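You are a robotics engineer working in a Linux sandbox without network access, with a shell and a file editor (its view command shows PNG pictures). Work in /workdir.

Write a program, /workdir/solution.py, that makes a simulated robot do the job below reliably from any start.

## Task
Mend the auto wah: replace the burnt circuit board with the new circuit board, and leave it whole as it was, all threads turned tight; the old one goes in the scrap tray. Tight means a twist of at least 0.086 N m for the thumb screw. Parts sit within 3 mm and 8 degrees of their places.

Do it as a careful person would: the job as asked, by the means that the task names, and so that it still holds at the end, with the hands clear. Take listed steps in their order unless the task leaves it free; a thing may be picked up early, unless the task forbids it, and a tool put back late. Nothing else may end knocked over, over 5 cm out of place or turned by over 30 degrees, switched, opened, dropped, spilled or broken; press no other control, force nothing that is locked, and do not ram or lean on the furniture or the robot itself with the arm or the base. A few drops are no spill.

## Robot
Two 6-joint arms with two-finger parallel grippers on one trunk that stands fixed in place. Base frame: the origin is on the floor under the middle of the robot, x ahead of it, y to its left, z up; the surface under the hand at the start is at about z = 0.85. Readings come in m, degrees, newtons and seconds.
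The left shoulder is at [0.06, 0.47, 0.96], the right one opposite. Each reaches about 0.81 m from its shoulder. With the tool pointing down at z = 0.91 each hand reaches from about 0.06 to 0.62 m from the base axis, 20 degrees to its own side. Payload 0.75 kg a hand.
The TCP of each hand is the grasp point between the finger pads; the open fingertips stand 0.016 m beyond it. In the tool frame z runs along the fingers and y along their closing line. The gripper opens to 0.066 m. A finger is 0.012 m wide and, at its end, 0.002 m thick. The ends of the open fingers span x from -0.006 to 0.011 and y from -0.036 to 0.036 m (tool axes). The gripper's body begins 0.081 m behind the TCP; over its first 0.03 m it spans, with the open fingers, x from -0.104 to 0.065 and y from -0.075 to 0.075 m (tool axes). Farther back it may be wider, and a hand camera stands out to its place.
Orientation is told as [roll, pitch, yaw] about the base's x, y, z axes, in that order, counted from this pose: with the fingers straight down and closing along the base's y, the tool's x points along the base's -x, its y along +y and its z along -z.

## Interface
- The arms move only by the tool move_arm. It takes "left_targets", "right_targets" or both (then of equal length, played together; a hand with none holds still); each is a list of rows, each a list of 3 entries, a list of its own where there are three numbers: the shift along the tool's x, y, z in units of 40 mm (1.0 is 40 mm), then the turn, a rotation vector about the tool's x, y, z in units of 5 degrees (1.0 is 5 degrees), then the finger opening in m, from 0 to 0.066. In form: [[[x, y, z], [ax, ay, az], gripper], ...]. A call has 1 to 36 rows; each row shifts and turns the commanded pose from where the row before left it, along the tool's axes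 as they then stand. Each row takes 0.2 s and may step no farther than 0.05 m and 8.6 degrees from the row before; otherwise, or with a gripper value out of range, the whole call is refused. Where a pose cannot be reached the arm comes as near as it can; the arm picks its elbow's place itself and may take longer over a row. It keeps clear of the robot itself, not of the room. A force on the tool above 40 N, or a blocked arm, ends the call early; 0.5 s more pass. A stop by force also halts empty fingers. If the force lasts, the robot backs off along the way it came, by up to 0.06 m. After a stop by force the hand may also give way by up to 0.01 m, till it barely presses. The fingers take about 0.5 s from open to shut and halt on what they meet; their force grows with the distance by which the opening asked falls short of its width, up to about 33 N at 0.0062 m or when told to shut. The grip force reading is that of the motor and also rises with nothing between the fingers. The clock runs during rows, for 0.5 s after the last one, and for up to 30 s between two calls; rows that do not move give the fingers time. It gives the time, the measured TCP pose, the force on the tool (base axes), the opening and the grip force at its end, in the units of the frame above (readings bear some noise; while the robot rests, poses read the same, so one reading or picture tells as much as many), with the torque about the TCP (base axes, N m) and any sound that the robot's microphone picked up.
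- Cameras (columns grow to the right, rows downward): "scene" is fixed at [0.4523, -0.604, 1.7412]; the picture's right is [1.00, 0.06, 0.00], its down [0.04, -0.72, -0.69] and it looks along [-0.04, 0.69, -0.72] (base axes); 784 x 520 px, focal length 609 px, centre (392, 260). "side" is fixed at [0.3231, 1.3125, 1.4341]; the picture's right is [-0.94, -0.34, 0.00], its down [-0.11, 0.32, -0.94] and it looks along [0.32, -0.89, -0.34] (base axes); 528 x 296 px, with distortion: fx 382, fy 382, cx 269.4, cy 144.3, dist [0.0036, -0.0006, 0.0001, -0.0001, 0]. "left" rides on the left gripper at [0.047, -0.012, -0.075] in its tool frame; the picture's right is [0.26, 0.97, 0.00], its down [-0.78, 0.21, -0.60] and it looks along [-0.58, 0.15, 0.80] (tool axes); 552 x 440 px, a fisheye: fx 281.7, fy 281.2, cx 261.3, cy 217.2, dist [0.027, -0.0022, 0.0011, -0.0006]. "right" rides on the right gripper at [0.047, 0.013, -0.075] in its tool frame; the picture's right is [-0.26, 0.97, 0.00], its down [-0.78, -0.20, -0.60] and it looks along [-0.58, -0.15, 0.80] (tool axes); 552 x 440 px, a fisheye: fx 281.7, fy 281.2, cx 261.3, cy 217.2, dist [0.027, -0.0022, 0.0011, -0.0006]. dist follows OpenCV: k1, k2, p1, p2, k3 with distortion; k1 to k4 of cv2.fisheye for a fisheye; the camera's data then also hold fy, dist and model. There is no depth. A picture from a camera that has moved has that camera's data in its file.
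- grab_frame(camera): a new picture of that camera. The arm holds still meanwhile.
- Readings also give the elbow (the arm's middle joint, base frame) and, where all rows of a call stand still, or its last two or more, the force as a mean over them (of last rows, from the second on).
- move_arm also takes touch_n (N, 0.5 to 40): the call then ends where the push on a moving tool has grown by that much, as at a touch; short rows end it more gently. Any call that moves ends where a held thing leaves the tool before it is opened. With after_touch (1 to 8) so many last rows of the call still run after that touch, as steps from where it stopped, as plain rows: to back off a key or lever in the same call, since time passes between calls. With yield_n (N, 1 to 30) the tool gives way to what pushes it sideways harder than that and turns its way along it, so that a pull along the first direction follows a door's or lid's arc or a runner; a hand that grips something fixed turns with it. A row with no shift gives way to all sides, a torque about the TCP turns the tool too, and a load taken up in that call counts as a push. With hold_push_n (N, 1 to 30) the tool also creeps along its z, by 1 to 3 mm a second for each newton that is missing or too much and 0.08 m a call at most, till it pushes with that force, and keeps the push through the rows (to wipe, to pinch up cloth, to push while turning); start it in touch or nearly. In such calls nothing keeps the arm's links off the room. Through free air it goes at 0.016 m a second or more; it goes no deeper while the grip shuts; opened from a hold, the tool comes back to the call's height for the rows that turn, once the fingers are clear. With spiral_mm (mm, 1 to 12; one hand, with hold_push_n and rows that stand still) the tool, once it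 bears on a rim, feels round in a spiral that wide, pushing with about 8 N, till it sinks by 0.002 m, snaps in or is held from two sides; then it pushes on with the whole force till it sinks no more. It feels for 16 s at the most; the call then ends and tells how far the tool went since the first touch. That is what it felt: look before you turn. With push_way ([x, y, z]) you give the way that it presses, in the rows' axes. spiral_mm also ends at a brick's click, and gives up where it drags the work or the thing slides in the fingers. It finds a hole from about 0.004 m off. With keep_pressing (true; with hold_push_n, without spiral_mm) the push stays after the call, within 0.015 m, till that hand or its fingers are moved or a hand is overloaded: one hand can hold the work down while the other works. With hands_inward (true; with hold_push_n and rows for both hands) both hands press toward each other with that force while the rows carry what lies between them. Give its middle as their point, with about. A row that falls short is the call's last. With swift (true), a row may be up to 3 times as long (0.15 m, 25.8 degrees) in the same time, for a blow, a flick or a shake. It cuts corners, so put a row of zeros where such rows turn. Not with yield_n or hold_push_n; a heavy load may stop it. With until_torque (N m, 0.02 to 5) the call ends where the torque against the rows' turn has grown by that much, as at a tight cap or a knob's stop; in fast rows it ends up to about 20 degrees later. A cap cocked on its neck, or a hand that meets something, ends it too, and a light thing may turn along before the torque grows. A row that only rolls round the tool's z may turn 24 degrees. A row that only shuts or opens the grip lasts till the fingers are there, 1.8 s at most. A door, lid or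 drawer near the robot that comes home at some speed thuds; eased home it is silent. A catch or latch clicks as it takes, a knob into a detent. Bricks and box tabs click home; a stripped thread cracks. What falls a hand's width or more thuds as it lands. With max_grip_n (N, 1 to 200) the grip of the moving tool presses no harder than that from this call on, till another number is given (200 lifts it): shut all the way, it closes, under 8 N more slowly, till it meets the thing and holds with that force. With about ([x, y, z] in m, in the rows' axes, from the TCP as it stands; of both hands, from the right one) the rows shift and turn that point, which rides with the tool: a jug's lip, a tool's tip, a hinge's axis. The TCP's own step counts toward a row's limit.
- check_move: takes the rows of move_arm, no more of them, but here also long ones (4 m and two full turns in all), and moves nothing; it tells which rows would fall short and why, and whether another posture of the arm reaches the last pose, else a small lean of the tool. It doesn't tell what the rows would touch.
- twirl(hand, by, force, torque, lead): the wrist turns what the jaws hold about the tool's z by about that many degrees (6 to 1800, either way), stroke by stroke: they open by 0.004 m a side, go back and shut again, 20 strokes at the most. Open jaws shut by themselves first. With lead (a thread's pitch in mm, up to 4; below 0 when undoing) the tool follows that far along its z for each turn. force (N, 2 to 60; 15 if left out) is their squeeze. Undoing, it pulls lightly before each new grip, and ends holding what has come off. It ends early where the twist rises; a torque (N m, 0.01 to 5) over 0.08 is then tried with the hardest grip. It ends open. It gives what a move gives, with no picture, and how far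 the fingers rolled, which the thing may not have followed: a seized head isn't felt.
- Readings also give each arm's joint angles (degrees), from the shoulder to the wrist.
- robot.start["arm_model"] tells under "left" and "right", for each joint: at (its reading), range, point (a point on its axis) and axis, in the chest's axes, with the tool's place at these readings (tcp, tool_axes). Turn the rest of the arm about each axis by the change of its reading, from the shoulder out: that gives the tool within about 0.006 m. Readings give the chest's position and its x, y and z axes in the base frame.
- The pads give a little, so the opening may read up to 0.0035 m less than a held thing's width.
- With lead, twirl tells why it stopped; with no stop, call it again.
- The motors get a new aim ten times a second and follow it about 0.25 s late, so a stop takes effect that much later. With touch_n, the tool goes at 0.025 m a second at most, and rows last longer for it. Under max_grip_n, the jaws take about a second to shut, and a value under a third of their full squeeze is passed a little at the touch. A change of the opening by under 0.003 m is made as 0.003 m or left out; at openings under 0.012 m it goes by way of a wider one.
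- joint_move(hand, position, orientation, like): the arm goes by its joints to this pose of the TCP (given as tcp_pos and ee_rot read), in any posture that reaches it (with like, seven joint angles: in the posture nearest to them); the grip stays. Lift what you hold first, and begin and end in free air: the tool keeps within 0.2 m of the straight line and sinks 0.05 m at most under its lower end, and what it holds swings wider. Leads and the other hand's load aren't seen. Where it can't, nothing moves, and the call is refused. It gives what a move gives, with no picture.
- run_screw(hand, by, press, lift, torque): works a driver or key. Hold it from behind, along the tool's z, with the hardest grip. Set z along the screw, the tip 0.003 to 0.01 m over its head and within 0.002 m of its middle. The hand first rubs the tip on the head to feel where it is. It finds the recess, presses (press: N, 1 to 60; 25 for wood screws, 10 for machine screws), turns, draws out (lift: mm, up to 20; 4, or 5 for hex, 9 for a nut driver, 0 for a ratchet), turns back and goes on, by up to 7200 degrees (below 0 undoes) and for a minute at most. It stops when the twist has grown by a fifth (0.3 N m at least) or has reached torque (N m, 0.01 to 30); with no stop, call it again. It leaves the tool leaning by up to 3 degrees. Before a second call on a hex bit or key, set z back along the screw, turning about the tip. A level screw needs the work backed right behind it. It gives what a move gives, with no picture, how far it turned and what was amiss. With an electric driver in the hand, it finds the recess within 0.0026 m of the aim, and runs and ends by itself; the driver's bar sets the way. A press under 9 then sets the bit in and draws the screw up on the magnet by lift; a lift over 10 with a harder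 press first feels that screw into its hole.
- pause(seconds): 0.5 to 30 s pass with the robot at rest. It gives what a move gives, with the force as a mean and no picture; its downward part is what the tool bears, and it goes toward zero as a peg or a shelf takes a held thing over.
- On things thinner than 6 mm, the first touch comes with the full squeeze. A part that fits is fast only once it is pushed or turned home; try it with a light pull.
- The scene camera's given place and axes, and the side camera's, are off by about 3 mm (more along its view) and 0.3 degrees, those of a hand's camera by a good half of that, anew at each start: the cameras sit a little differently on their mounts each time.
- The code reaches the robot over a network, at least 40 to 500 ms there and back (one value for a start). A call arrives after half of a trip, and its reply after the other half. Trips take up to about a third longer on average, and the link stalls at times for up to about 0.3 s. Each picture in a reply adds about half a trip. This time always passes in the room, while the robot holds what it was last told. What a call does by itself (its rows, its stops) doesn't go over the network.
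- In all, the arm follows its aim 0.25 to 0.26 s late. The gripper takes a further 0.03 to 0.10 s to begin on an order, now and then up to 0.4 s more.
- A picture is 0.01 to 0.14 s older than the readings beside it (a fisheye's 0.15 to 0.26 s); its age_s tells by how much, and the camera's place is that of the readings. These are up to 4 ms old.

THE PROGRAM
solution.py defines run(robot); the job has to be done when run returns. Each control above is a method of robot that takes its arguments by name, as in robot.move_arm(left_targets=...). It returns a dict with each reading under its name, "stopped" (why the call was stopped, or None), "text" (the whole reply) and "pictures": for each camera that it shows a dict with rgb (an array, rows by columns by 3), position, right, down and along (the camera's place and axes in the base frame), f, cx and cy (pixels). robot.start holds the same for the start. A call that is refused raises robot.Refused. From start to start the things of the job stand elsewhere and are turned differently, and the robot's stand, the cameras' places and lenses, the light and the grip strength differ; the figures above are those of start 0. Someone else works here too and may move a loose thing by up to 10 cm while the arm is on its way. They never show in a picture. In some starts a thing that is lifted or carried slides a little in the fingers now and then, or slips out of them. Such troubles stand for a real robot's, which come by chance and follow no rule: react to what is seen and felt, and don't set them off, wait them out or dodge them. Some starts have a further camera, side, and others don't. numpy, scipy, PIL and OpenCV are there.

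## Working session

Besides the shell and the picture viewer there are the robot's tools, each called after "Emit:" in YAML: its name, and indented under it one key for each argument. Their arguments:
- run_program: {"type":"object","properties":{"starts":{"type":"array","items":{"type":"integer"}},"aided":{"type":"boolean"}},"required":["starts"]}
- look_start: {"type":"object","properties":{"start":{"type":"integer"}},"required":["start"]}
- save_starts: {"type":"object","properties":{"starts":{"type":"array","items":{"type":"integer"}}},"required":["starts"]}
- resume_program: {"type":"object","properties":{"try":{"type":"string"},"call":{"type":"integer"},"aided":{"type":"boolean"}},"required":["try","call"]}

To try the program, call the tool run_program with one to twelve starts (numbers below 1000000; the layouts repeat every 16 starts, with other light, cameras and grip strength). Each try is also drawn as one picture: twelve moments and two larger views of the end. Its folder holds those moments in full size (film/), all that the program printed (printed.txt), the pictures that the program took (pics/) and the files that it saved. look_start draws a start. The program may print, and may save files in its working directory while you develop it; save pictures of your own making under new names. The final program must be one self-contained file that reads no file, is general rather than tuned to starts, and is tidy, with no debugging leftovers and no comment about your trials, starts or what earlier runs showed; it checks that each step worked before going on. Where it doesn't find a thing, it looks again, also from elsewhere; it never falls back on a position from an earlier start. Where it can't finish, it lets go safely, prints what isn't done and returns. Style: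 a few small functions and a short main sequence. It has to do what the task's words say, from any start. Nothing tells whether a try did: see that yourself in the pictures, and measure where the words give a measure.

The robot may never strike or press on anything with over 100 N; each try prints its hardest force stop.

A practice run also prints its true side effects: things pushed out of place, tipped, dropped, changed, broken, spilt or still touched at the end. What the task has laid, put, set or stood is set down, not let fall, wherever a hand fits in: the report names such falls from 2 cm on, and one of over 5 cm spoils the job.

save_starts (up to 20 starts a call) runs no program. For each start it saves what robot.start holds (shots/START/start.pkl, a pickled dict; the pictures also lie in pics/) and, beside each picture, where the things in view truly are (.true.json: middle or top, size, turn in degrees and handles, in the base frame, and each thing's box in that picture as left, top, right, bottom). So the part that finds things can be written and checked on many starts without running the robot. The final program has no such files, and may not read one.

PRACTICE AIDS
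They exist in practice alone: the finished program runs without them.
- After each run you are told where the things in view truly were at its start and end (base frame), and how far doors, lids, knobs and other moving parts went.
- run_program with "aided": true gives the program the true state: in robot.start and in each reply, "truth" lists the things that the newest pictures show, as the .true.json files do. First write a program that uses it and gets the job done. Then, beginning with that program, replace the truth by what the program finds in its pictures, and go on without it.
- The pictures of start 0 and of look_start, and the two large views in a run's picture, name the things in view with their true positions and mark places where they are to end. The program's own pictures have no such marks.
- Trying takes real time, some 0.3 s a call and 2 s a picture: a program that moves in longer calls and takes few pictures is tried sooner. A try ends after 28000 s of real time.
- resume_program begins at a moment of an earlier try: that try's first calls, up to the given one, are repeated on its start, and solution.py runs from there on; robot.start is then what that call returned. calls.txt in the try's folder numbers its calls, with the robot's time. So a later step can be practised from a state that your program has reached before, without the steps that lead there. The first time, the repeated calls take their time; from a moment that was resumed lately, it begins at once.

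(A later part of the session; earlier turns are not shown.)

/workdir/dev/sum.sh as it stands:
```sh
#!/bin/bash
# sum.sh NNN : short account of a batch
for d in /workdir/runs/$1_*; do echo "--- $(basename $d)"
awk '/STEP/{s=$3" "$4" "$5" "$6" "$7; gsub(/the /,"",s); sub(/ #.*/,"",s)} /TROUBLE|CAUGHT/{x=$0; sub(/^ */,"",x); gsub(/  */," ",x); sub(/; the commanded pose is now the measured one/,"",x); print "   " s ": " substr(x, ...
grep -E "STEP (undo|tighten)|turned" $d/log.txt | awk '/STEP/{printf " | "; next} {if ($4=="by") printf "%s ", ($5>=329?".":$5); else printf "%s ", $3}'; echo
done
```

Emit:
run_program:
  starts: [84,85,86,87,88,89,90,91,92,93,94,95]
  aided: true

```text
start 84: the program ran to its end; ended at 1431 s after 1167 calls; force stops 0; side effects: none; picture: runs/035_start84/film.png
truly, at the start (base frame, m): new circuit board middle [0.355, -0.049, 0.859], turned -111.0 degrees; back plate middle [0.41, 0.12, 0.912], turned -90.0 degrees; thumb screw middle [0.41, 0.171, 0.91], turned -90.0 degrees; thumb screw middle [0.41, 0.069, 0.91], turned -90.0 degrees; wah scrap top [0.5, -0.072, 0.854], turned -81.0 degrees; wah pedal case middle [0.41, 0.12, 0.883], turned -90.0 degrees; scrap tray middle [0.5, -0.072, 0.864], turned -81.0 degrees; nine-volt battery middle [0.635, -0.015, 0.874], turned -117.0 degrees; test button middle [0.664, 0.212, 0.887], slid to -0.0 (shut 0.0, open 0.004); nine-volt battery middle [0.65, 0.08, 0.874], turned -98.0 degrees
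truly, at the end (base frame, m): new circuit board middle [0.409, 0.12, 0.893], turned -90.0 degrees; back plate middle [0.409, 0.12, 0.912], turned -90.0 degrees; thumb screw middle [0.409, 0.171, 0.91], turned -9.0 degrees; thumb screw middle [0.41, 0.069, 0.91], turned -60.0 degrees; burnt circuit board middle [0.5, -0.071, 0.863], turned 9.0 degrees; wah scrap top [0.5, -0.072, 0.854], turned -81.0 degrees; wah pedal case middle [0.41, 0.12, 0.883], turned -90.0 degrees; guitar pick middle [0.596, 0.427, 0.851], turned 21.0 degrees; guitar pick middle [0.612, 0.48, 0.851], turned -16.0 degrees; tip tinner tin lid middle [0.64, 0.38, 0.865], turned -90.0 degrees; tip tinner tin middle [0.64, 0.38, 0.857], turned -90.0 degrees; old tone pot middle [0.674, 0.47, 0.875], turned -90.0 degrees; soldering jig middle [0.68, 0.5, 0.865], turned -90.0 degrees; jack socket middle [0.677, 0.53, 0.883], turned -90.0 degrees
truly, parts that move: test button slides from 0 (shut) to 4 (open) mm: -0 at the start, -0 to -0 on the way, -0 at the end
Setback: the battery has shifted.
Setback: the battery was not where it had been.
The auto wah is mended.

start 85: the program ran to its end; ended at 1356 s after 1044 calls; force stops 0; side effects: none; picture: runs/035_start85/film.png
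truly, at the start (base frame, m): new circuit board middle [0.353, -0.148, 0.859], turned 75.0 degrees; back plate middle [0.41, 0.02, 0.912], turned -90.0 degrees; thumb screw middle [0.41, 0.071, 0.91], turned -90.0 degrees; thumb screw middle [0.41, -0.031, 0.91], turned -90.0 degrees; wah scrap top [0.506, -0.189, 0.854], turned -81.0 degrees; wah pedal case middle [0.41, 0.02, 0.883], turned -90.0 degrees; scrap tray middle [0.506, -0.189, 0.864], turned -81.0 degrees; nine-volt battery middle [0.635, -0.115, 0.874], turned -117.0 degrees; test button middle [0.664, 0.112, 0.887], slid to -0.0 (shut 0.0, open 0.004); nine-volt battery middle [0.65, -0.02, 0.874], turned -98.0 degrees
truly, at the end (base frame, m): new circuit board middle [0.41, 0.019, 0.893], turned -89.0 degrees; back plate middle [0.41, 0.02, 0.912], turned -90.0 degrees; thumb screw middle [0.409, 0.071, 0.91], turned -9.0 degrees; thumb screw middle [0.41, -0.031, 0.91], turned -46.0 degrees; burnt circuit board middle [0.505, -0.186, 0.863], turned -81.0 degrees; wah scrap top [0.506, -0.188, 0.854], turned -81.0 degrees; scrap tray middle [0.506, -0.188, 0.864], turned -81.0 degrees; guitar pick middle [0.596, 0.327, 0.851], turned 21.0 degrees; guitar pick middle [0.612, 0.38, 0.851], turned -16.0 degrees; tip tinner tin lid middle [0.64, 0.28, 0.865], turned -90.0 degrees; tip tinner tin middle [0.64, 0.28, 0.857], turned -90.0 degrees; old tone pot middle [0.674, 0.37, 0.875], turned -90.0 degrees; jack socket middle [0.677, 0.43, 0.883], turned -90.0 degrees; soldering jig middle [0.68, 0.4, 0.865], turned -90.0 degrees
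truly, parts that move: test button slides from 0 (shut) to 4 (open) mm: -0 at the start, -0 to -0 on the way, -0 at the end
The auto wah is mended.

start 86: the program ran to its end; ended at 1234 s after 1000 calls; force stops 0; side effects: none; picture: runs/035_start86/film.png
truly, at the start (base frame, m): new circuit board middle [0.285, -0.26, 0.859], turned 69.0 degrees; back plate middle [0.36, -0.03, 0.912], turned -90.0 degrees; thumb screw middle [0.36, 0.021, 0.91], turned -90.0 degrees; thumb screw middle [0.36, -0.081, 0.91], turned -90.0 degrees; wah scrap top [0.455, -0.208, 0.854], turned -90.0 degrees; wah pedal case middle [0.36, -0.03, 0.883], turned -90.0 degrees; scrap tray middle [0.455, -0.208, 0.864], turned -90.0 degrees; nine-volt battery middle [0.585, -0.165, 0.874], turned -117.0 degrees; spare pickup middle [0.619, -0.268, 0.859], turned -70.0 degrees; nine-volt battery middle [0.6, -0.07, 0.874], turned -98.0 degrees; test button middle [0.614, 0.062, 0.887], slid to -0.0 (shut 0.0, open 0.004); nine-volt battery middle [0.645, -0.105, 0.874], turned -56.0 degrees; battery tester middle [0.63, 0.04, 0.865], turned -90.0 degrees; tip tinner tin lid middle [0.59, 0.23, 0.865], turned -90.0 degrees; guitar pick middle [0.546, 0.277, 0.851], turned 21.0 degrees; tip tinner tin middle [0.59, 0.23, 0.857], turned -90.0 degrees
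truly, at the end (base frame, m): new circuit board middle [0.36, -0.031, 0.893], turned -90.0 degrees; back plate middle [0.359, -0.03, 0.912], turned -90.0 degrees; thumb screw middle [0.359, 0.021, 0.91], turned 2.0 degrees; thumb screw middle [0.36, -0.081, 0.91], turned -12.0 degrees; burnt circuit board middle [0.457, -0.207, 0.863], turned -89.0 degrees; wah scrap top [0.456, -0.207, 0.854], turned -90.0 degrees; scrap tray middle [0.456, -0.207, 0.864], turned -90.0 degrees; guitar pick middle [0.546, 0.277, 0.851], turned 21.0 degrees; jack socket middle [0.626, 0.38, 0.883], turned -90.0 degrees; old tone pot middle [0.624, 0.32, 0.875], turned -90.0 degrees; soldering jig middle [0.63, 0.35, 0.865], turned -90.0 degrees; tip tinner tin lid middle [0.59, 0.23, 0.865], turned -90.0 degrees; tip tinner tin middle [0.59, 0.23, 0.857], turned -90.0 degrees; spare pickup middle [0.619, -0.268, 0.859], turned -70.0 degrees; nine-volt battery middle [0.585, -0.165, 0.874], turned -117.0 degrees; wah pedal case middle [0.36, -0.03, 0.883], turned -90.0 degrees
truly, parts that move: test button slides from 0 (shut) to 4 (open) mm: -0 at the start, -0 to -0 on the way, -0 at the end
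The auto wah is mended.

start 87: the program ran to its end; ended at 1347 s after 1068 calls; force stops 0; side effects: none; picture: runs/035_start87/film.png
truly, at the start (base frame, m): new circuit board middle [0.296, -0.168, 0.859], turned -158.0 degrees; back plate middle [0.36, 0.07, 0.912], turned -90.0 degrees; thumb screw middle [0.36, 0.121, 0.91], turned -90.0 degrees; thumb screw middle [0.36, 0.019, 0.91], turned -90.0 degrees; wah scrap top [0.443, -0.131, 0.854], turned -88.0 degrees; wah pedal case middle [0.36, 0.07, 0.883], turned -90.0 degrees; scrap tray middle [0.443, -0.131, 0.864], turned -88.0 degrees; test button middle [0.614, 0.162, 0.887], slid to -0.0 (shut 0.0, open 0.004); nine-volt battery middle [0.585, -0.065, 0.874], turned -117.0 degrees; nine-volt battery middle [0.6, 0.03, 0.874], turned -98.0 degrees; battery tester middle [0.63, 0.14, 0.865], turned -90.0 degrees; tip tinner tin lid middle [0.59, 0.33, 0.865], turned -90.0 degrees; guitar pick middle [0.546, 0.377, 0.851], turned 21.0 degrees; tip tinner tin middle [0.59, 0.33, 0.857], turned -90.0 degrees; nine-volt battery middle [0.645, -0.005, 0.874], turned -56.0 degrees; guitar pick middle [0.562, 0.43, 0.851], turned -16.0 degrees
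truly, at the end (base frame, m): new circuit board middle [0.36, 0.071, 0.893], turned -90.0 degrees; back plate middle [0.359, 0.071, 0.912], turned -90.0 degrees; thumb screw middle [0.359, 0.121, 0.91], turned -7.0 degrees; thumb screw middle [0.36, 0.019, 0.91], turned -46.0 degrees; burnt circuit board middle [0.443, -0.13, 0.863], turned -88.0 degrees; wah scrap top [0.443, -0.13, 0.854], turned -88.0 degrees; guitar pick middle [0.546, 0.377, 0.851], turned 21.0 degrees; guitar pick middle [0.562, 0.43, 0.851], turned -16.0 degrees; tip tinner tin lid middle [0.59, 0.33, 0.865], turned -90.0 degrees; tip tinner tin middle [0.59, 0.33, 0.857], turned -90.0 degrees; scrap tray middle [0.443, -0.13, 0.864], turned -88.0 degrees; old tone pot middle [0.624, 0.42, 0.875], turned -90.0 degrees; jack socket middle [0.626, 0.48, 0.883], turned -90.0 degrees; soldering jig middle [0.63, 0.45, 0.865], turned -90.0 degrees; wah pedal case middle [0.36, 0.07, 0.883], turned -90.0 degrees; desoldering wick middle [0.669, 0.299, 0.854], turned -75.0 degrees
truly, parts that move: test button slides from 0 (shut) to 4 (open) mm: -0 at the start, -0 to -0 on the way, -0 at the end
The auto wah is mended.

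start 88: the program ran to its end; ended at 1559 s after 1060 calls; force stops 0; side effects: none; picture: runs/035_start88/film.png
truly, at the start (base frame, m): new circuit board middle [0.28, -0.083, 0.859], turned -85.0 degrees; back plate middle [0.36, 0.12, 0.912], turned -90.0 degrees; thumb screw middle [0.36, 0.171, 0.91], turned -90.0 degrees; thumb screw middle [0.36, 0.069, 0.91], turned -90.0 degrees; wah scrap top [0.432, -0.071, 0.854], turned -102.0 degrees; wah pedal case middle [0.36, 0.12, 0.883], turned -90.0 degrees; scrap tray middle [0.432, -0.071, 0.864], turned -102.0 degrees; test button middle [0.614, 0.212, 0.887], slid to -0.0 (shut 0.0, open 0.004); tip tinner tin lid middle [0.59, 0.38, 0.865], turned -90.0 degrees; nine-volt battery middle [0.585, -0.015, 0.874], turned -117.0 degrees; guitar pick middle [0.546, 0.427, 0.851], turned 21.0 degrees; tip tinner tin middle [0.59, 0.38, 0.857], turned -90.0 degrees; battery tester middle [0.63, 0.19, 0.865], turned -90.0 degrees; nine-volt battery middle [0.6, 0.08, 0.874], turned -98.0 degrees; guitar pick middle [0.562, 0.48, 0.851], turned -16.0 degrees; desoldering wick middle [0.669, 0.349, 0.854], turned -75.0 degrees
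truly, at the end (base frame, m): new circuit board middle [0.36, 0.12, 0.893], turned -90.0 degrees; back plate middle [0.36, 0.121, 0.912], turned -90.0 degrees; thumb screw middle [0.359, 0.171, 0.91], turned -7.0 degrees; thumb screw middle [0.36, 0.069, 0.91], turned -41.0 degrees; burnt circuit board middle [0.433, -0.072, 0.863], turned -86.0 degrees; wah scrap top [0.432, -0.071, 0.854], turned -102.0 degrees; guitar pick middle [0.546, 0.427, 0.851], turned 21.0 degrees; wah pedal case middle [0.36, 0.12, 0.883], turned -90.0 degrees; guitar pick middle [0.562, 0.48, 0.851], turned -16.0 degrees; tip tinner tin lid middle [0.59, 0.38, 0.865], turned -90.0 degrees; tip tinner tin middle [0.59, 0.38, 0.857], turned -90.0 degrees; old tone pot middle [0.624, 0.47, 0.875], turned -90.0 degrees; soldering jig middle [0.63, 0.5, 0.865], turned -90.0 degrees; jack socket middle [0.626, 0.53, 0.883], turned -90.0 degrees; test button middle [0.614, 0.212, 0.887], slid to -0.0 (shut 0.0, open 0.004); scrap tray middle [0.432, -0.071, 0.864], turned -102.0 degrees
truly, parts that move: test button slides from 0 (shut) to 4 (open) mm: -0 at the start, -0 to -0 on the way, -0 at the end
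The auto wah is mended.

start 89: the program ran to its end; ended at 1232 s after 1093 calls; force stops 0; side effects: none; picture: runs/035_start89/film.png
truly, at the start (base frame, m): new circuit board middle [0.284, -0.008, 0.859], turned -92.0 degrees; back plate middle [0.36, 0.17, 0.912], turned -90.0 degrees; thumb screw middle [0.36, 0.221, 0.91], turned -90.0 degrees; thumb screw middle [0.36, 0.119, 0.91], turned -90.0 degrees; wah scrap top [0.422, -0.024, 0.854], turned -95.0 degrees; wah pedal case middle [0.36, 0.17, 0.883], turned -90.0 degrees; test button middle [0.614, 0.262, 0.887], slid to -0.0 (shut 0.0, open 0.004); tip tinner tin lid middle [0.59, 0.43, 0.865], turned -90.0 degrees; tip tinner tin middle [0.59, 0.43, 0.857], turned -90.0 degrees; guitar pick middle [0.546, 0.477, 0.851], turned 21.0 degrees; battery tester middle [0.63, 0.24, 0.865], turned -90.0 degrees; nine-volt battery middle [0.6, 0.13, 0.874], turned -98.0 degrees; guitar pick middle [0.562, 0.53, 0.851], turned -16.0 degrees; desoldering wick middle [0.669, 0.399, 0.854], turned -75.0 degrees; old tone pot middle [0.624, 0.52, 0.875], turned -90.0 degrees; nine-volt battery middle [0.645, 0.095, 0.874], turned -56.0 degrees
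truly, at the end (base frame, m): new circuit board middle [0.36, 0.171, 0.893], turned -91.0 degrees; back plate middle [0.36, 0.171, 0.912], turned -90.0 degrees; thumb screw middle [0.36, 0.221, 0.91], turned -4.0 degrees; thumb screw middle [0.359, 0.119, 0.91], turned -69.0 degrees; burnt circuit board middle [0.424, -0.026, 0.863], turned -80.0 degrees; wah scrap top [0.422, -0.024, 0.854], turned -95.0 degrees; wah pedal case middle [0.36, 0.17, 0.883], turned -90.0 degrees; guitar pick middle [0.546, 0.477, 0.851], turned 21.0 degrees; tip tinner tin lid middle [0.59, 0.43, 0.865], turned -90.0 degrees; tip tinner tin middle [0.59, 0.43, 0.857], turned -90.0 degrees; guitar pick middle [0.562, 0.53, 0.851], turned -16.0 degrees; test button middle [0.614, 0.262, 0.887], slid to -0.0 (shut 0.0, open 0.004); old tone pot middle [0.624, 0.52, 0.875], turned -90.0 degrees; soldering jig middle [0.63, 0.55, 0.865], turned -90.0 degrees; jack socket middle [0.626, 0.58, 0.883], turned -90.0 degrees; desoldering wick middle [0.669, 0.399, 0.854], turned -75.0 degrees
truly, parts that move: test button slides from 0 (shut) to 4 (open) mm: -0 at the start, -0 to -0 on the way, -0 at the end
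The auto wah is mended.

start 90: the program ran to its end; ended at 1533 s after 1072 calls; force stops 0; side effects: none; picture: runs/035_start90/film.png
truly, at the start (base frame, m): new circuit board middle [0.33, -0.184, 0.859], turned -18.0 degrees; back plate middle [0.41, 0.02, 0.912], turned -90.0 degrees; thumb screw middle [0.41, 0.071, 0.91], turned -90.0 degrees; thumb screw middle [0.41, -0.031, 0.91], turned -90.0 degrees; wah scrap top [0.51, -0.139, 0.854], turned 98.0 degrees; wah pedal case middle [0.41, 0.02, 0.883], turned -90.0 degrees; scrap tray middle [0.51, -0.139, 0.864], turned 98.0 degrees; nine-volt battery middle [0.635, -0.115, 0.874], turned -117.0 degrees; test button middle [0.664, 0.112, 0.887], slid to -0.0 (shut 0.0, open 0.004)
truly, at the end (base frame, m): new circuit board middle [0.41, 0.02, 0.893], turned -89.0 degrees; back plate middle [0.41, 0.02, 0.912], turned -89.0 degrees; thumb screw middle [0.41, 0.071, 0.91], turned 1.0 degrees; thumb screw middle [0.41, -0.031, 0.91], turned -75.0 degrees; burnt circuit board middle [0.508, -0.139, 0.863], turned -82.0 degrees; wah scrap top [0.51, -0.138, 0.854], turned 98.0 degrees; guitar pick middle [0.596, 0.327, 0.851], turned 21.0 degrees; guitar pick middle [0.612, 0.38, 0.851], turned -16.0 degrees; scrap tray middle [0.51, -0.138, 0.864], turned 98.0 degrees; tip tinner tin lid middle [0.64, 0.28, 0.865], turned -90.0 degrees; tip tinner tin middle [0.64, 0.28, 0.857], turned -90.0 degrees; old tone pot middle [0.674, 0.37, 0.875], turned -90.0 degrees; jack socket middle [0.677, 0.43, 0.883], turned -90.0 degrees; soldering jig middle [0.68, 0.4, 0.865], turned -90.0 degrees
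truly, parts that move: test button slides from 0 (shut) to 4 (open) mm: -0 at the start, -0 to -0 on the way, -0 at the end
Setback: the battery has shifted.
Setback: the battery was not where it had been.
The auto wah is mended.

start 91: the program ran to its end; ended at 1405 s after 1085 calls; force stops 0; side effects: none; picture: runs/035_start91/film.png
truly, at the start (base frame, m): new circuit board middle [0.362, -0.09, 0.859], turned 6.0 degrees; back plate middle [0.41, 0.17, 0.912], turned -90.0 degrees; thumb screw middle [0.41, 0.221, 0.91], turned -90.0 degrees; thumb screw middle [0.41, 0.119, 0.91], turned -90.0 degrees; wah scrap top [0.477, 0.032, 0.854], turned 178.0 degrees; wah pedal case middle [0.41, 0.17, 0.883], turned -90.0 degrees; scrap tray middle [0.477, 0.032, 0.864], turned 178.0 degrees; nine-volt battery middle [0.635, 0.035, 0.874], turned -117.0 degrees; nine-volt battery middle [0.65, 0.13, 0.874], turned -98.0 degrees
truly, at the end (base frame, m): new circuit board middle [0.409, 0.17, 0.893], turned -90.0 degrees; back plate middle [0.41, 0.17, 0.912], turned -90.0 degrees; thumb screw middle [0.409, 0.221, 0.91], turned -7.0 degrees; thumb screw middle [0.41, 0.119, 0.91], turned -42.0 degrees; burnt circuit board middle [0.476, 0.033, 0.863], turned -18.0 degrees; wah scrap top [0.477, 0.032, 0.854], turned 178.0 degrees; wah pedal case middle [0.41, 0.17, 0.883], turned -90.0 degrees; guitar pick middle [0.596, 0.477, 0.851], turned 21.0 degrees; tip tinner tin lid middle [0.64, 0.43, 0.865], turned -90.0 degrees; guitar pick middle [0.612, 0.53, 0.851], turned -16.0 degrees; tip tinner tin middle [0.64, 0.43, 0.857], turned -90.0 degrees; old tone pot middle [0.674, 0.52, 0.875], turned -90.0 degrees; test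 button middle [0.664, 0.262, 0.887], slid to -0.0 (shut 0.0, open 0.004)
truly, parts that move: test button slides from 0 (shut) to 4 (open) mm: -0 at the start, -0 to -0 on the way, -0 at the end
The auto wah is mended.

start 92: the program ran to its end; ended at 1397 s after 1040 calls; force stops 0; side effects: none; picture: runs/035_start92/film.png
truly, at the start (base frame, m): new circuit board middle [0.339, 0.008, 0.859], turned -106.0 degrees; back plate middle [0.41, 0.17, 0.912], turned -90.0 degrees; thumb screw middle [0.41, 0.221, 0.91], turned -90.0 degrees; thumb screw middle [0.41, 0.119, 0.91], turned -90.0 degrees; wah scrap top [0.469, -0.051, 0.854], turned -88.0 degrees; wah pedal case middle [0.41, 0.17, 0.883], turned -90.0 degrees; scrap tray middle [0.469, -0.051, 0.864], turned -88.0 degrees; nine-volt battery middle [0.635, 0.035, 0.874], turned -117.0 degrees
truly, at the end (base frame, m): new circuit board middle [0.41, 0.17, 0.893], turned -89.0 degrees; back plate middle [0.41, 0.17, 0.912], turned -90.0 degrees; thumb screw middle [0.409, 0.221, 0.91], turned -10.0 degrees; thumb screw middle [0.41, 0.119, 0.91], turned -72.0 degrees; burnt circuit board middle [0.47, -0.052, 0.863], turned -72.0 degrees; wah scrap top [0.469, -0.052, 0.854], turned -87.0 degrees; wah pedal case middle [0.41, 0.17, 0.883], turned -90.0 degrees; guitar pick middle [0.596, 0.477, 0.851], turned 21.0 degrees; tip tinner tin lid middle [0.64, 0.43, 0.865], turned -90.0 degrees; guitar pick middle [0.612, 0.53, 0.851], turned -16.0 degrees; tip tinner tin middle [0.64, 0.43, 0.857], turned -90.0 degrees; old tone pot middle [0.674, 0.52, 0.875], turned -90.0 degrees; test button middle [0.664, 0.262, 0.887], slid to -0.0 (shut 0.0, open 0.004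)
truly, parts that move: test button slides from 0 (shut) to 4 (open) mm: -0 at the start, -0 to -0 on the way, -0 at the end
The auto wah is mended.

start 93: the program ran to its end; ended at 1353 s after 997 calls; force stops 0; side effects: none; picture: runs/035_start93/film.png
truly, at the start (base frame, m): new circuit board middle [0.334, -0.168, 0.859], turned 92.0 degrees; back plate middle [0.41, -0.03, 0.912], turned -90.0 degrees; thumb screw middle [0.41, 0.021, 0.91], turned -90.0 degrees; thumb screw middle [0.41, -0.081, 0.91], turned -90.0 degrees; wah scrap top [0.497, -0.212, 0.854], turned -78.0 degrees; wah pedal case middle [0.41, -0.03, 0.883], turned -90.0 degrees; scrap tray middle [0.497, -0.212, 0.864], turned -78.0 degrees; nine-volt battery middle [0.635, -0.165, 0.874], turned -117.0 degrees; test button middle [0.664, 0.062, 0.887], slid to -0.0 (shut 0.0, open 0.004); nine-volt battery middle [0.65, -0.07, 0.874], turned -98.0 degrees
truly, at the end (base frame, m): new circuit board middle [0.41, -0.03, 0.893], turned -90.0 degrees; back plate middle [0.41, -0.03, 0.912], turned -90.0 degrees; thumb screw middle [0.41, 0.021, 0.91], turned -82.0 degrees; thumb screw middle [0.41, -0.081, 0.91], turned -13.0 degrees; burnt circuit board middle [0.505, -0.205, 0.863], turned -77.0 degrees; wah scrap top [0.507, -0.208, 0.854], turned -77.0 degrees; scrap tray middle [0.507, -0.208, 0.864], turned -77.0 degrees; guitar pick middle [0.612, 0.33, 0.851], turned -16.0 degrees; guitar pick middle [0.596, 0.277, 0.851], turned 21.0 degrees; jack socket middle [0.676, 0.38, 0.883], turned -90.0 degrees; old tone pot middle [0.674, 0.32, 0.875], turned -90.0 degrees; soldering jig middle [0.68, 0.35, 0.865], turned -90.0 degrees;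 tip tinner tin lid middle [0.64, 0.23, 0.865], turned -90.0 degrees; tip tinner tin middle [0.64, 0.23, 0.857], turned -90.0 degrees
truly, parts that move: test button slides from 0 (shut) to 4 (open) mm: -0 at the start, -0 to -0 on the way, -0 at the end
The auto wah is mended.

start 94: the program ran to its end; ended at 1497 s after 1198 calls; force stops 0; side effects: none; picture: runs/035_start94/film.png
truly, at the start (base frame, m): new circuit board middle [0.348, -0.027, 0.859], turned 30.0 degrees; back plate middle [0.41, 0.12, 0.912], turned -90.0 degrees; thumb screw middle [0.41, 0.171, 0.91], turned -90.0 degrees; thumb screw middle [0.41, 0.069, 0.91], turned -90.0 degrees; wah scrap top [0.51, -0.081, 0.854], turned -120.0 degrees; wah pedal case middle [0.41, 0.12, 0.883], turned -90.0 degrees; scrap tray middle [0.51, -0.081, 0.864], turned -120.0 degrees; test button middle [0.664, 0.212, 0.887], slid to -0.0 (shut 0.0, open 0.004); nine-volt battery middle [0.65, 0.08, 0.874], turned -98.0 degrees; nine-volt battery middle [0.635, -0.015, 0.874], turned -117.0 degrees; battery tester middle [0.68, 0.19, 0.865], turned -90.0 degrees
truly, at the end (base frame, m): new circuit board middle [0.41, 0.12, 0.893], turned -90.0 degrees; back plate middle [0.41, 0.12, 0.912], turned -90.0 degrees; thumb screw middle [0.411, 0.171, 0.91], turned -9.0 degrees; thumb screw middle [0.41, 0.069, 0.91], turned -76.0 degrees; burnt circuit board middle [0.51, -0.082, 0.863], turned 61.0 degrees; wah scrap top [0.51, -0.081, 0.854], turned -120.0 degrees; wah pedal case middle [0.41, 0.12, 0.883], turned -91.0 degrees; guitar pick middle [0.596, 0.427, 0.851], turned 21.0 degrees; guitar pick middle [0.612, 0.48, 0.851], turned -16.0 degrees; tip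 tinner tin lid middle [0.64, 0.38, 0.865], turned -90.0 degrees; tip tinner tin middle [0.64, 0.38, 0.857], turned -90.0 degrees; old tone pot middle [0.674, 0.47, 0.875], turned -90.0 degrees; soldering jig middle [0.68, 0.5, 0.865], turned -90.0 degrees; jack socket middle [0.677, 0.53, 0.883], turned -90.0 degrees
truly, parts that move: test button slides from 0 (shut) to 4 (open) mm: -0 at the start, -0 to -0 on the way, -0 at the end
Setback: the burnt board has shifted.
Setback: the burnt board was not where it had been.
The auto wah is mended.

start 95: the program ran to its end; ended at 1243 s after 1031 calls; force stops 0; side effects: none; picture: runs/035_start95/film.png
truly, at the start (base frame, m): new circuit board middle [0.342, -0.089, 0.859], turned -95.0 degrees; back plate middle [0.41, 0.07, 0.912], turned -90.0 degrees; thumb screw middle [0.41, 0.121, 0.91], turned -90.0 degrees; thumb screw middle [0.41, 0.019, 0.91], turned -90.0 degrees; wah scrap top [0.465, -0.144, 0.854], turned -86.0 degrees; wah pedal case middle [0.41, 0.07, 0.883], turned -90.0 degrees; scrap tray middle [0.465, -0.144, 0.864], turned -86.0 degrees; nine-volt battery middle [0.635, -0.065, 0.874], turned -117.0 degrees; test button middle [0.664, 0.162, 0.887], slid to -0.0 (shut 0.0, open 0.004)
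truly, at the end (base frame, m): new circuit board middle [0.41, 0.071, 0.893], turned -90.0 degrees; back plate middle [0.409, 0.071, 0.912], turned -90.0 degrees; thumb screw middle [0.41, 0.121, 0.91], turned -13.0 degrees; thumb screw middle [0.41, 0.019, 0.91], turned -134.0 degrees; burnt circuit board middle [0.465, -0.143, 0.863], turned -85.0 degrees; wah scrap top [0.465, -0.144, 0.854], turned -86.0 degrees; guitar pick middle [0.596, 0.377, 0.851], turned 21.0 degrees; guitar pick middle [0.612, 0.43, 0.851], turned -16.0 degrees; scrap tray middle [0.465, -0.144, 0.864], turned -86.0 degrees; wah pedal case middle [0.41, 0.07, 0.883], turned -90.0 degrees; tip tinner tin lid middle [0.64, 0.33, 0.865], turned -90.0 degrees; tip tinner tin middle [0.64, 0.33, 0.857], turned -90.0 degrees; old tone pot middle [0.674, 0.42, 0.875], turned -90.0 degrees; jack socket middle [0.677, 0.48, 0.883], turned -90.0 degrees; soldering jig middle [0.68, 0.45, 0.865], turned -90.0 degrees
truly, parts that move: test button slides from 0 (shut) to 4 (open) mm: -0 at the start, -0 to -0 on the way, -0 at the end
Setback: the new board has shifted.
Setback: the new board was not where it had been.
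The auto wah is mended.
```

```bash
cd /workdir; bash dev/sum.sh 035; python3 dev/margins.py 035 2>&1 | tail -60
```

```text
--- 035_start84
   put battery back: !!! TROUBLE the battery has shifted #578 t=686
   put battery back: !!! TROUBLE the battery was not where it had been #595 t=707
 | 0.2 0.3 1.5 1.4 2.4 3.2 3.9 4.2  | -1.2 0.2 0.3 0.6 1.5 1.7 2.8 2.9 3.4 3.1  | . . . . . . 211 7 14  | . . . . . . 213 12 6 
--- 035_start85
   fit new board: CAUGHT new board [0. 0.] [ 0.2 1.8 23.5 1.3 -0.5 0.4]
   fit new board: CAUGHT new board [0. 0.] [ 0.2 0.3 23.6 0.7 -0.5 0.3]
   put battery back: CAUGHT battery [0. 0.] [ 0.5 -0.8 4.7 -0.9 -0.8 0. ]
 | -0.5 0.3 1.0 1.7 2.4 3.0 3.7 3.5  | -0.7 0.0 1.1 1.9 1.9 2.9 3.3 3.2 4.0  | . . . . . . 213 4 6  | . . . . . . 216 4 4 
--- 035_start86
 | -0.3 0.4 1.0 1.7 2.3 3.0 3.6 4.3  | -0.7 0.0 0.7 1.3 2.1 2.7 3.5 4.3  | . . . . . . 215 9 4  | . . . . . . 217 15 18 
--- 035_start87
 | -0.3 0.3 1.0 1.6 2.5 3.1 3.7 4.1  | -1.3 -0.2 0.5 1.1 1.7 2.3 2.8 3.3 3.1  | . . . . . . 215 19 5  | . . . . . . 212 13 4 
--- 035_start88
 | -0.3 0.7 1.2 1.8 2.3 3.2 3.8 3.8  | -0.4 -0.2 0.4 1.2 1.7 3.0 3.6 3.5 3.1  | . . . . . . 218 5 6  | . . . . . . 224 4 8 
--- 035_start89
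 | 0.1 0.6 1.6 2.2 3.2 3.8 4.2 4.9  | -1.6 -0.4 -0.3 0.9 0.6 1.5 2.8 2.7 2.0 2.2  | . . . . . . 205 16 6  | . . . . . . 219 6 15 
--- 035_start90
   fit new board: CAUGHT new board [0. 0.] [ 1.6 1.6 7.2 -0.2 -1.2 0.1]
   put battery back: !!! TROUBLE the battery has shifted #606 t=836
   put battery back: !!! TROUBLE the battery was not where it had been #625 t=861
 | -0.2 0.5 1.2 1.7 2.5 3.2 3.8 4.6  | -0.8 0.2 0.5 0.9 1.5 2.2 2.8 3.3 2.8  | . . . . . . 218 5 5  | . . . . . . 243 5 5 
--- 035_start91
 | -0.3 0.4 1.2 1.9 2.4 3.2 3.9 3.8  | -0.6 0.1 0.9 1.3 1.9 2.6 3.0 3.1 3.0  | . . . . . . 212 5 11  | . . . . . . 212 10 13 
--- 035_start92
 | -0.3 0.7 1.5 1.9 2.6 3.3 3.9 3.7  | -1.1 0.2 0.3 0.3 0.9 1.9 2.5 3.0 3.2 3.6  | . . . . . . 213 18 20  | . . . . . . 220 6 6 
--- 035_start93
 | -0.0 0.5 1.3 1.9 2.5 3.3 4.0 4.3  | -0.7 -0.1 0.8 1.3 2.0 2.8 3.2 4.2  | . . . . . . 213 8 5  | . . . . . . 218 16 19 
--- 035_start94
   put burnt board in: !!! TROUBLE the burnt board has shifted #1072 t=1332
   put burnt board in: !!! TROUBLE the burnt board was not where it had been #1094 t=1375
   put burnt board in: CAUGHT burnt board [0. 0.] [ 1. 0.9 11.8 0. -0.8 -0.1]
 | -0.2 0.5 1.2 1.9 2.7 3.4 4.2 4.4  | -1.0 -0.5 0.2 1.1 1.0 1.8 2.8 2.9 4.1 3.7  | . . . . . . 213 15 15  | . . . . . . 215 7 5 
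--- 035_start95
   fit new board: !!! TROUBLE the new board has shifted #505 t=597
   fit new board: !!! TROUBLE the new board was not where it had been #523 t=622
 | -0.6 0.3 1.1 1.6 2.4 3.1 3.8 4.8  | -0.6 0.2 0.8 0.5 1.1 1.8 2.7 3.1 3.5 2.8  | . . . . . . 227 7 5  | . . . . . . 273 6 6 
035_start84 {'put the battery back': ['l:boar', 'l:boar', 'l:boar']}
035_start89 {'fit the new board': ['l:case', 'l:case']}
035_start90 {'put the battery back': ['l:boar', 'l:boar', 'l:boar']}
035_start94 {'fit the new board': ['l:case', 'l:case'], 'put the burnt board in the scrap tray': ['l:None', 'r:tray', 'r:tray', 'r:tray']}
035_start95 {'fit the new board': ['l:case', 'l:case', 'l:case']}
after ('thumb screw', 'screw rack') 24 min [ -1.  -22.9  -2.    0.    0.    0. ] max [ 0.9 22.1  0.7  0.   0.   0. ] match 0.84
after ('new board', 'case') 12 min [ -0.5  -0.5 -24.4  -0.3  -0.2   0. ] max [  0.4   0.4 -23.9   0.2   0.4   0.5] match 0.73
after ('battery', 'new board') 12 min [ -1.2 -16.8   0.8  -1.7  -2.9  -0.1] max [  0.8 -15.1   2.8   1.1   0.2   1. ] match 0.93
after ('back plate', 'case') 12 min [-0.4 -0.3 -0.4 -0.2 -0.3 -0.3] max [0.4 0.6 0.4 0.5 0.3 0.3] match 0.92
after ('thumb screw', 'back plate') 24 min [ -0.6 -51.5   6.2   0.    0.    0. ] max [-0.  51.4  7.8  0.   0.   0. ] match 0.81
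after ('burnt board', 'scrap tray') 12 min [  -1.2   -1.4    3.8   -0.5   -0.8 -179.4] max [ 1.7  3.   4.8  0.4  0.6 90.1] match 0.87
down  ('thumb screw', 'screw rack') 24 min [-0.4 -1.  -1.2 -1.3 -1.  -0.4] max [ 1.6  0.4  2.6  1.4 -0.2  0.6]
down  ('back plate', 'None') 12 min [-0.9 -1.9 -1.8 -0.7 -1.1 -0.3] max [ 1.8  0.9  1.8  1.  -0.2  0.4]
down  ('battery', 'None') 12 min [-0.1 -2.8 -2.4 -1.  -1.6 -0.5] max [ 4.5  1.1  2.   1.2 -0.2  0.2]
down  ('burnt board', 'None') 4 min [-0.6 -0.6 -2.  -1.1 -0.5 -0.2] max [ 0.3  0.4  5.  -0.4  0.   0.2]
down  ('new board', 'case') 12 min [-0.2 -0.3 -0.4 -0.5 -1.3 -0.1] max [0.4 0.8 1.1 0.6 0.4 0.6]
down  ('battery', 'new board') 12 min [-0.1 -0.6 -1.  -1.7 -1.5 -0.8] max [ 1.   0.4 -0.4  1.   0.2  1.4]
down  ('back plate', 'case') 12 min [-0.1 -0.9 -0.5  0.  -0.8 -0.3] max [1.1 0.9 1.  0.4 0.3 0.3]
down  ('thumb screw', 'back plate') 24 min [-0.8 -0.7 -1.1 -2.  -1.3 -0.5] max [0.7 0.6 0.4 0.5 0.7 0.5]
down  ('burnt board', 'scrap tray') 12 min [-0.6 -1.5 -0.6 -0.6 -1.4 -0.5] max [1.6 1.8 1.5 0.5 0.1 0.6]
down  ('new board', 'None') 2 min [ 0.7  1.1  0.1  0.6 -0.5 -0. ] max [ 1.6  1.2  0.1  0.9 -0.1  0.3]
match plate 190 [0.88, 0.9, 0.98] [(0.87, '035_start91', '112'), (0.88, '035_start89', '89'), (0.88, '035_start91', '40'), (0.88, '035_start92', '107')]
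match screw/undo 256 [0.59, 0.66, 0.81] [(0.56, '035_start86', '26'), (0.56, '035_start91', '29'), (0.56, '035_start94', '25'), (0.62, '035_start90', '31')]
match screw/put 197 [0.81, 0.83, 0.97] [(0.78, '035_start94', '32'), (0.78, '035_start95', '33'), (0.81, '035_start87', '32'), (0.81, '035_start87', '34')]
match rack 77 [0.0, 0.0, 1.0] [(0.8, '035_start91', '36'), (0.82, '035_start91', '18'), (0.86, '035_start89', '38'), (0.86, '035_start90', '19')]
match battery 109 [0.0, 0.39, 0.96] [(0.16, '035_start84', '74'), (0.16, '035_start90', '82'), (0.74, '035_start85', '80'), (0.81, '035_start91', '80')]
match board 209 [0.04, 0.73, 0.84] [(0.04, '035_start95', '65'), (0.04, '035_start95', '66'), (0.12, '035_start95', '69'), (0.16, '035_start94', '142')]
match case 111 [0.78, 0.88, 0.97] [(0.69, '035_start90', '73'), (0.78, '035_start89', '74'), (0.83, '035_start87', '75'), (0.84, '035_start89', '73')]
match screw/tighten 264 [0.7, 0.81, 0.94] [(0.62, '035_start89', '130'), (0.62, '035_start92', '122'), (0.66, '035_start92', '123'), (0.72, '035_start89', '131')]
match tray 72 [0.0, 0.0, 0.96] [(0.87, '035_start89', '52'), (0.89, '035_start89', '60'), (0.91, '035_start88', '61'), (0.91, '035_start95', '57')]
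load screw 200 [(0.27, '035_start90'), (0.5, '035_start93'), (0.57, '035_start90'), (0.64, '035_start87'), (0.69, '035_start94')]
load plate 61 [(0.62, '035_start85'), (0.71, '035_start90'), (0.73, '035_start86'), (0.74, '035_start86'), (0.74, '035_start89')]
load battery 63 [(0.73, '035_start92'), (0.73, '035_start93'), (0.77, '035_start86'), (0.77, '035_start94'), (0.78, '035_start88')]
load board 124 [(0.65, '035_start85'), (0.67, '035_start86'), (0.68, '035_start85'), (0.69, '035_start85'), (0.69, '035_start85')]
gap turn 423 14.3 14.6
gap thumb screw 48 14.3 14.6
gap back plate 24 35.2 35.5
gap battery 24 25.0 25.3
gap burnt board 16 18.3 18.700000000000003
gap new board 14 18.3 18.700000000000003
```

```bash
cd /workdir; for s in 84 90; do echo == $s; grep -E "TROUBLE|TRUE blue|STEP put the battery" runs/035_start$s/log.txt | cut -c1-120; done; echo == 94;  grep -E "TROUBLE|TRUE burnt|STEP put the burnt" runs/035_start94/log.txt | cut -c1-120; echo == 95;  grep -E "TROUBLE|TRUE new|STEP fit" runs/035_start95/log.txt | cut -c1-120; echo == 93; grep -E "PLAN|TRUE scrap|LOOK.*tray|STEP" runs/035_start93/log.txt | cut -c1-160
```

```text
== 84
   TRUE blue battery [0.515, 0.265, 0.858] -89.0 0 [0.85, 0.867]
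=== STEP put the battery back #559 t=662
!!! TROUBLE the battery has shifted #578 t=686
   TRUE blue battery [0.526, 0.215, 0.858] -89.0 0 [0.85, 0.867]
!!! TROUBLE the battery was not where it had been #595 t=707
   TRUE blue battery [0.526, 0.215, 0.858] -89.0 0 [0.85, 0.867]
   TRUE blue battery [0.409, 0.105, 0.894] -90.0 0 [0.886, 0.903]
== 90
   TRUE blue battery [0.515, 0.163, 0.858] -89.0 0 [0.85, 0.867]
=== STEP put the battery back #587 t=805
!!! TROUBLE the battery has shifted #606 t=836
   TRUE blue battery [0.602, 0.199, 0.858] -89.0 0 [0.85, 0.867]
!!! TROUBLE the battery was not where it had been #625 t=861
   TRUE blue battery [0.602, 0.199, 0.858] -89.0 0 [0.85, 0.867]
   TRUE blue battery [0.41, 0.004, 0.894] -90.0 0 [0.886, 0.903]
== 94
   TRUE burnt circuit board [0.517, 0.374, 0.859] -89.0 0 [0.85, 0.868]
=== STEP put the burnt board in the scrap tray #997 t=1229
   TRUE burnt circuit board [0.351, -0.021, 0.859] -3.0 0 [0.85, 0.868]
!!! TROUBLE the burnt board has shifted #1072 t=1332
   TRUE burnt circuit board [0.352, -0.101, 0.859] 8.0 0 [0.85, 0.868]
!!! TROUBLE the burnt board was not where it had been #1094 t=1375
   TRUE burnt circuit board [0.352, -0.101, 0.859] 8.0 0 [0.85, 0.868]
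   TRUE burnt circuit board [0.511, -0.08, 0.875] 60.0 1 [0.865, 0.884]
   TRUE burnt circuit board [0.51, -0.082, 0.863] 61.0 0 [0.854, 0.872]
   TRUE burnt circuit board [0.51, -0.082, 0.863] 61.0 0 [0.854, 0.872]
== 95
=== STEP fit the new board #485 t=570
!!! TROUBLE the new board has shifted #505 t=597
   TRUE new circuit board [0.331, -0.144, 0.859] -85.0 0 [0.85, 0.868]
!!! TROUBLE the new board was not where it had been #523 t=622
   TRUE new circuit board [0.331, -0.144, 0.859] -85.0 0 [0.85, 0.868]
   TRUE new circuit board [0.409, 0.07, 0.893] -90.0 0 [0.884, 0.902]
   TRUE new circuit board [0.41, 0.071, 0.893] -90.0 0 [0.884, 0.902]
== 93
=== STEP undo the first screw #11 t=25
=== STEP put the first screw in the rack #96 t=162
   PLAN thumb screw left yaw 0 lean 12 to screw rack [ 0.     0.022 -0.001] 0 cost 1.36
=== STEP undo the second screw #156 t=225
=== STEP put the second screw in the rack #252 t=374
   PLAN thumb screw right yaw 0 lean 0 to screw rack [ 0.    -0.022 -0.001] 0 cost 0.00
=== STEP take off the back plate #310 t=438
   PLAN back plate right yaw 0 lean 8 to None [ 0.3921 -0.2691  0.853 ] 90 cost 1.52
=== STEP take out the battery #357 t=489
   PLAN battery right yaw 0 lean 16 to None [0.3171 0.1059 0.85  ] 90 cost 2.96
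=== STEP take out the burnt board #404 t=544
   PLAN burnt board right yaw 75 lean 8 to scrap tray [0.    0.    0.004] 0 cost 0.64
   LOOK 50 #409 right [ 3.2  0.6 -1.1 -3.5 -0.1  0.9] tray 0.93 [511.2, -205.7, 850.0] [0.0, 0.0, 12.1]
   LOOK 51 #413 right [ 4.   0.6 -1.8 -3.5 -0.   1.2] tray 0.97 [511.2, -205.7, 850.0] [0.0, 0.0, 12.1]
   LOOK 56 #442 right [ 3.8 -0.  -2.1 -3.3  0.   1.4] tray 1.00 [511.2, -205.7, 850.0] [0.0, 0.0, 12.1]
   LOOK 57 #451 right [ 3.9  0.1 -1.9 -3.3  0.   1.6] tray 1.00 [511.2, -205.7, 850.0] [0.0, 0.0, 12.1]
   LOOK 58 #465 right [ 3.9  0.1 -1.9 -3.3  0.   1.6] tray 0.00 [511.2, -205.7, 850.0] [0.0, 0.0, 12.1]
   LOOK 59 #470 right [ 3.9 -0.4 -2.  -3.1  0.4  1.7] board 0.90 [-1.2, 3.0, 4.6] [-0.2, -0.4, -0.1] | tray 0.97 [511.2, -205.7, 850.0] [0.0, 0.0, 12.1]
=== STEP fit the new board #471 t=620
   PLAN new board right yaw 75 lean 8 to case [ 0.     0.    -0.024] 0 cost 0.62
=== STEP put the battery back #542 t=705
   PLAN battery right yaw 0 lean 16 to new board [ 0.     -0.016   0.0016] 0 cost 2.05
=== STEP put the back plate on #610 t=783
   PLAN back plate right yaw 0 lean 4 to case [0. 0. 0.] 0 cost 0.45
=== STEP put the first screw back #679 t=857
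   PLAN thumb screw left yaw 0 lean 12 to back plate [0.    0.051 0.007] 0 cost 1.31
=== STEP put the second screw back #730 t=916
   PLAN thumb screw right yaw 0 lean 0 to back plate [ 0.    -0.051  0.007] 0 cost 0.00
=== STEP tighten the first screw #783 t=976
=== STEP tighten the second screw #888 t=1160
=== STEP put the burnt board in the scrap tray #993 t=1343
=== STEP end #993 t=1343
   TRUE scrap tray [0.507, -0.208, 0.864] -77.0 0 [0.85, 0.878]
```

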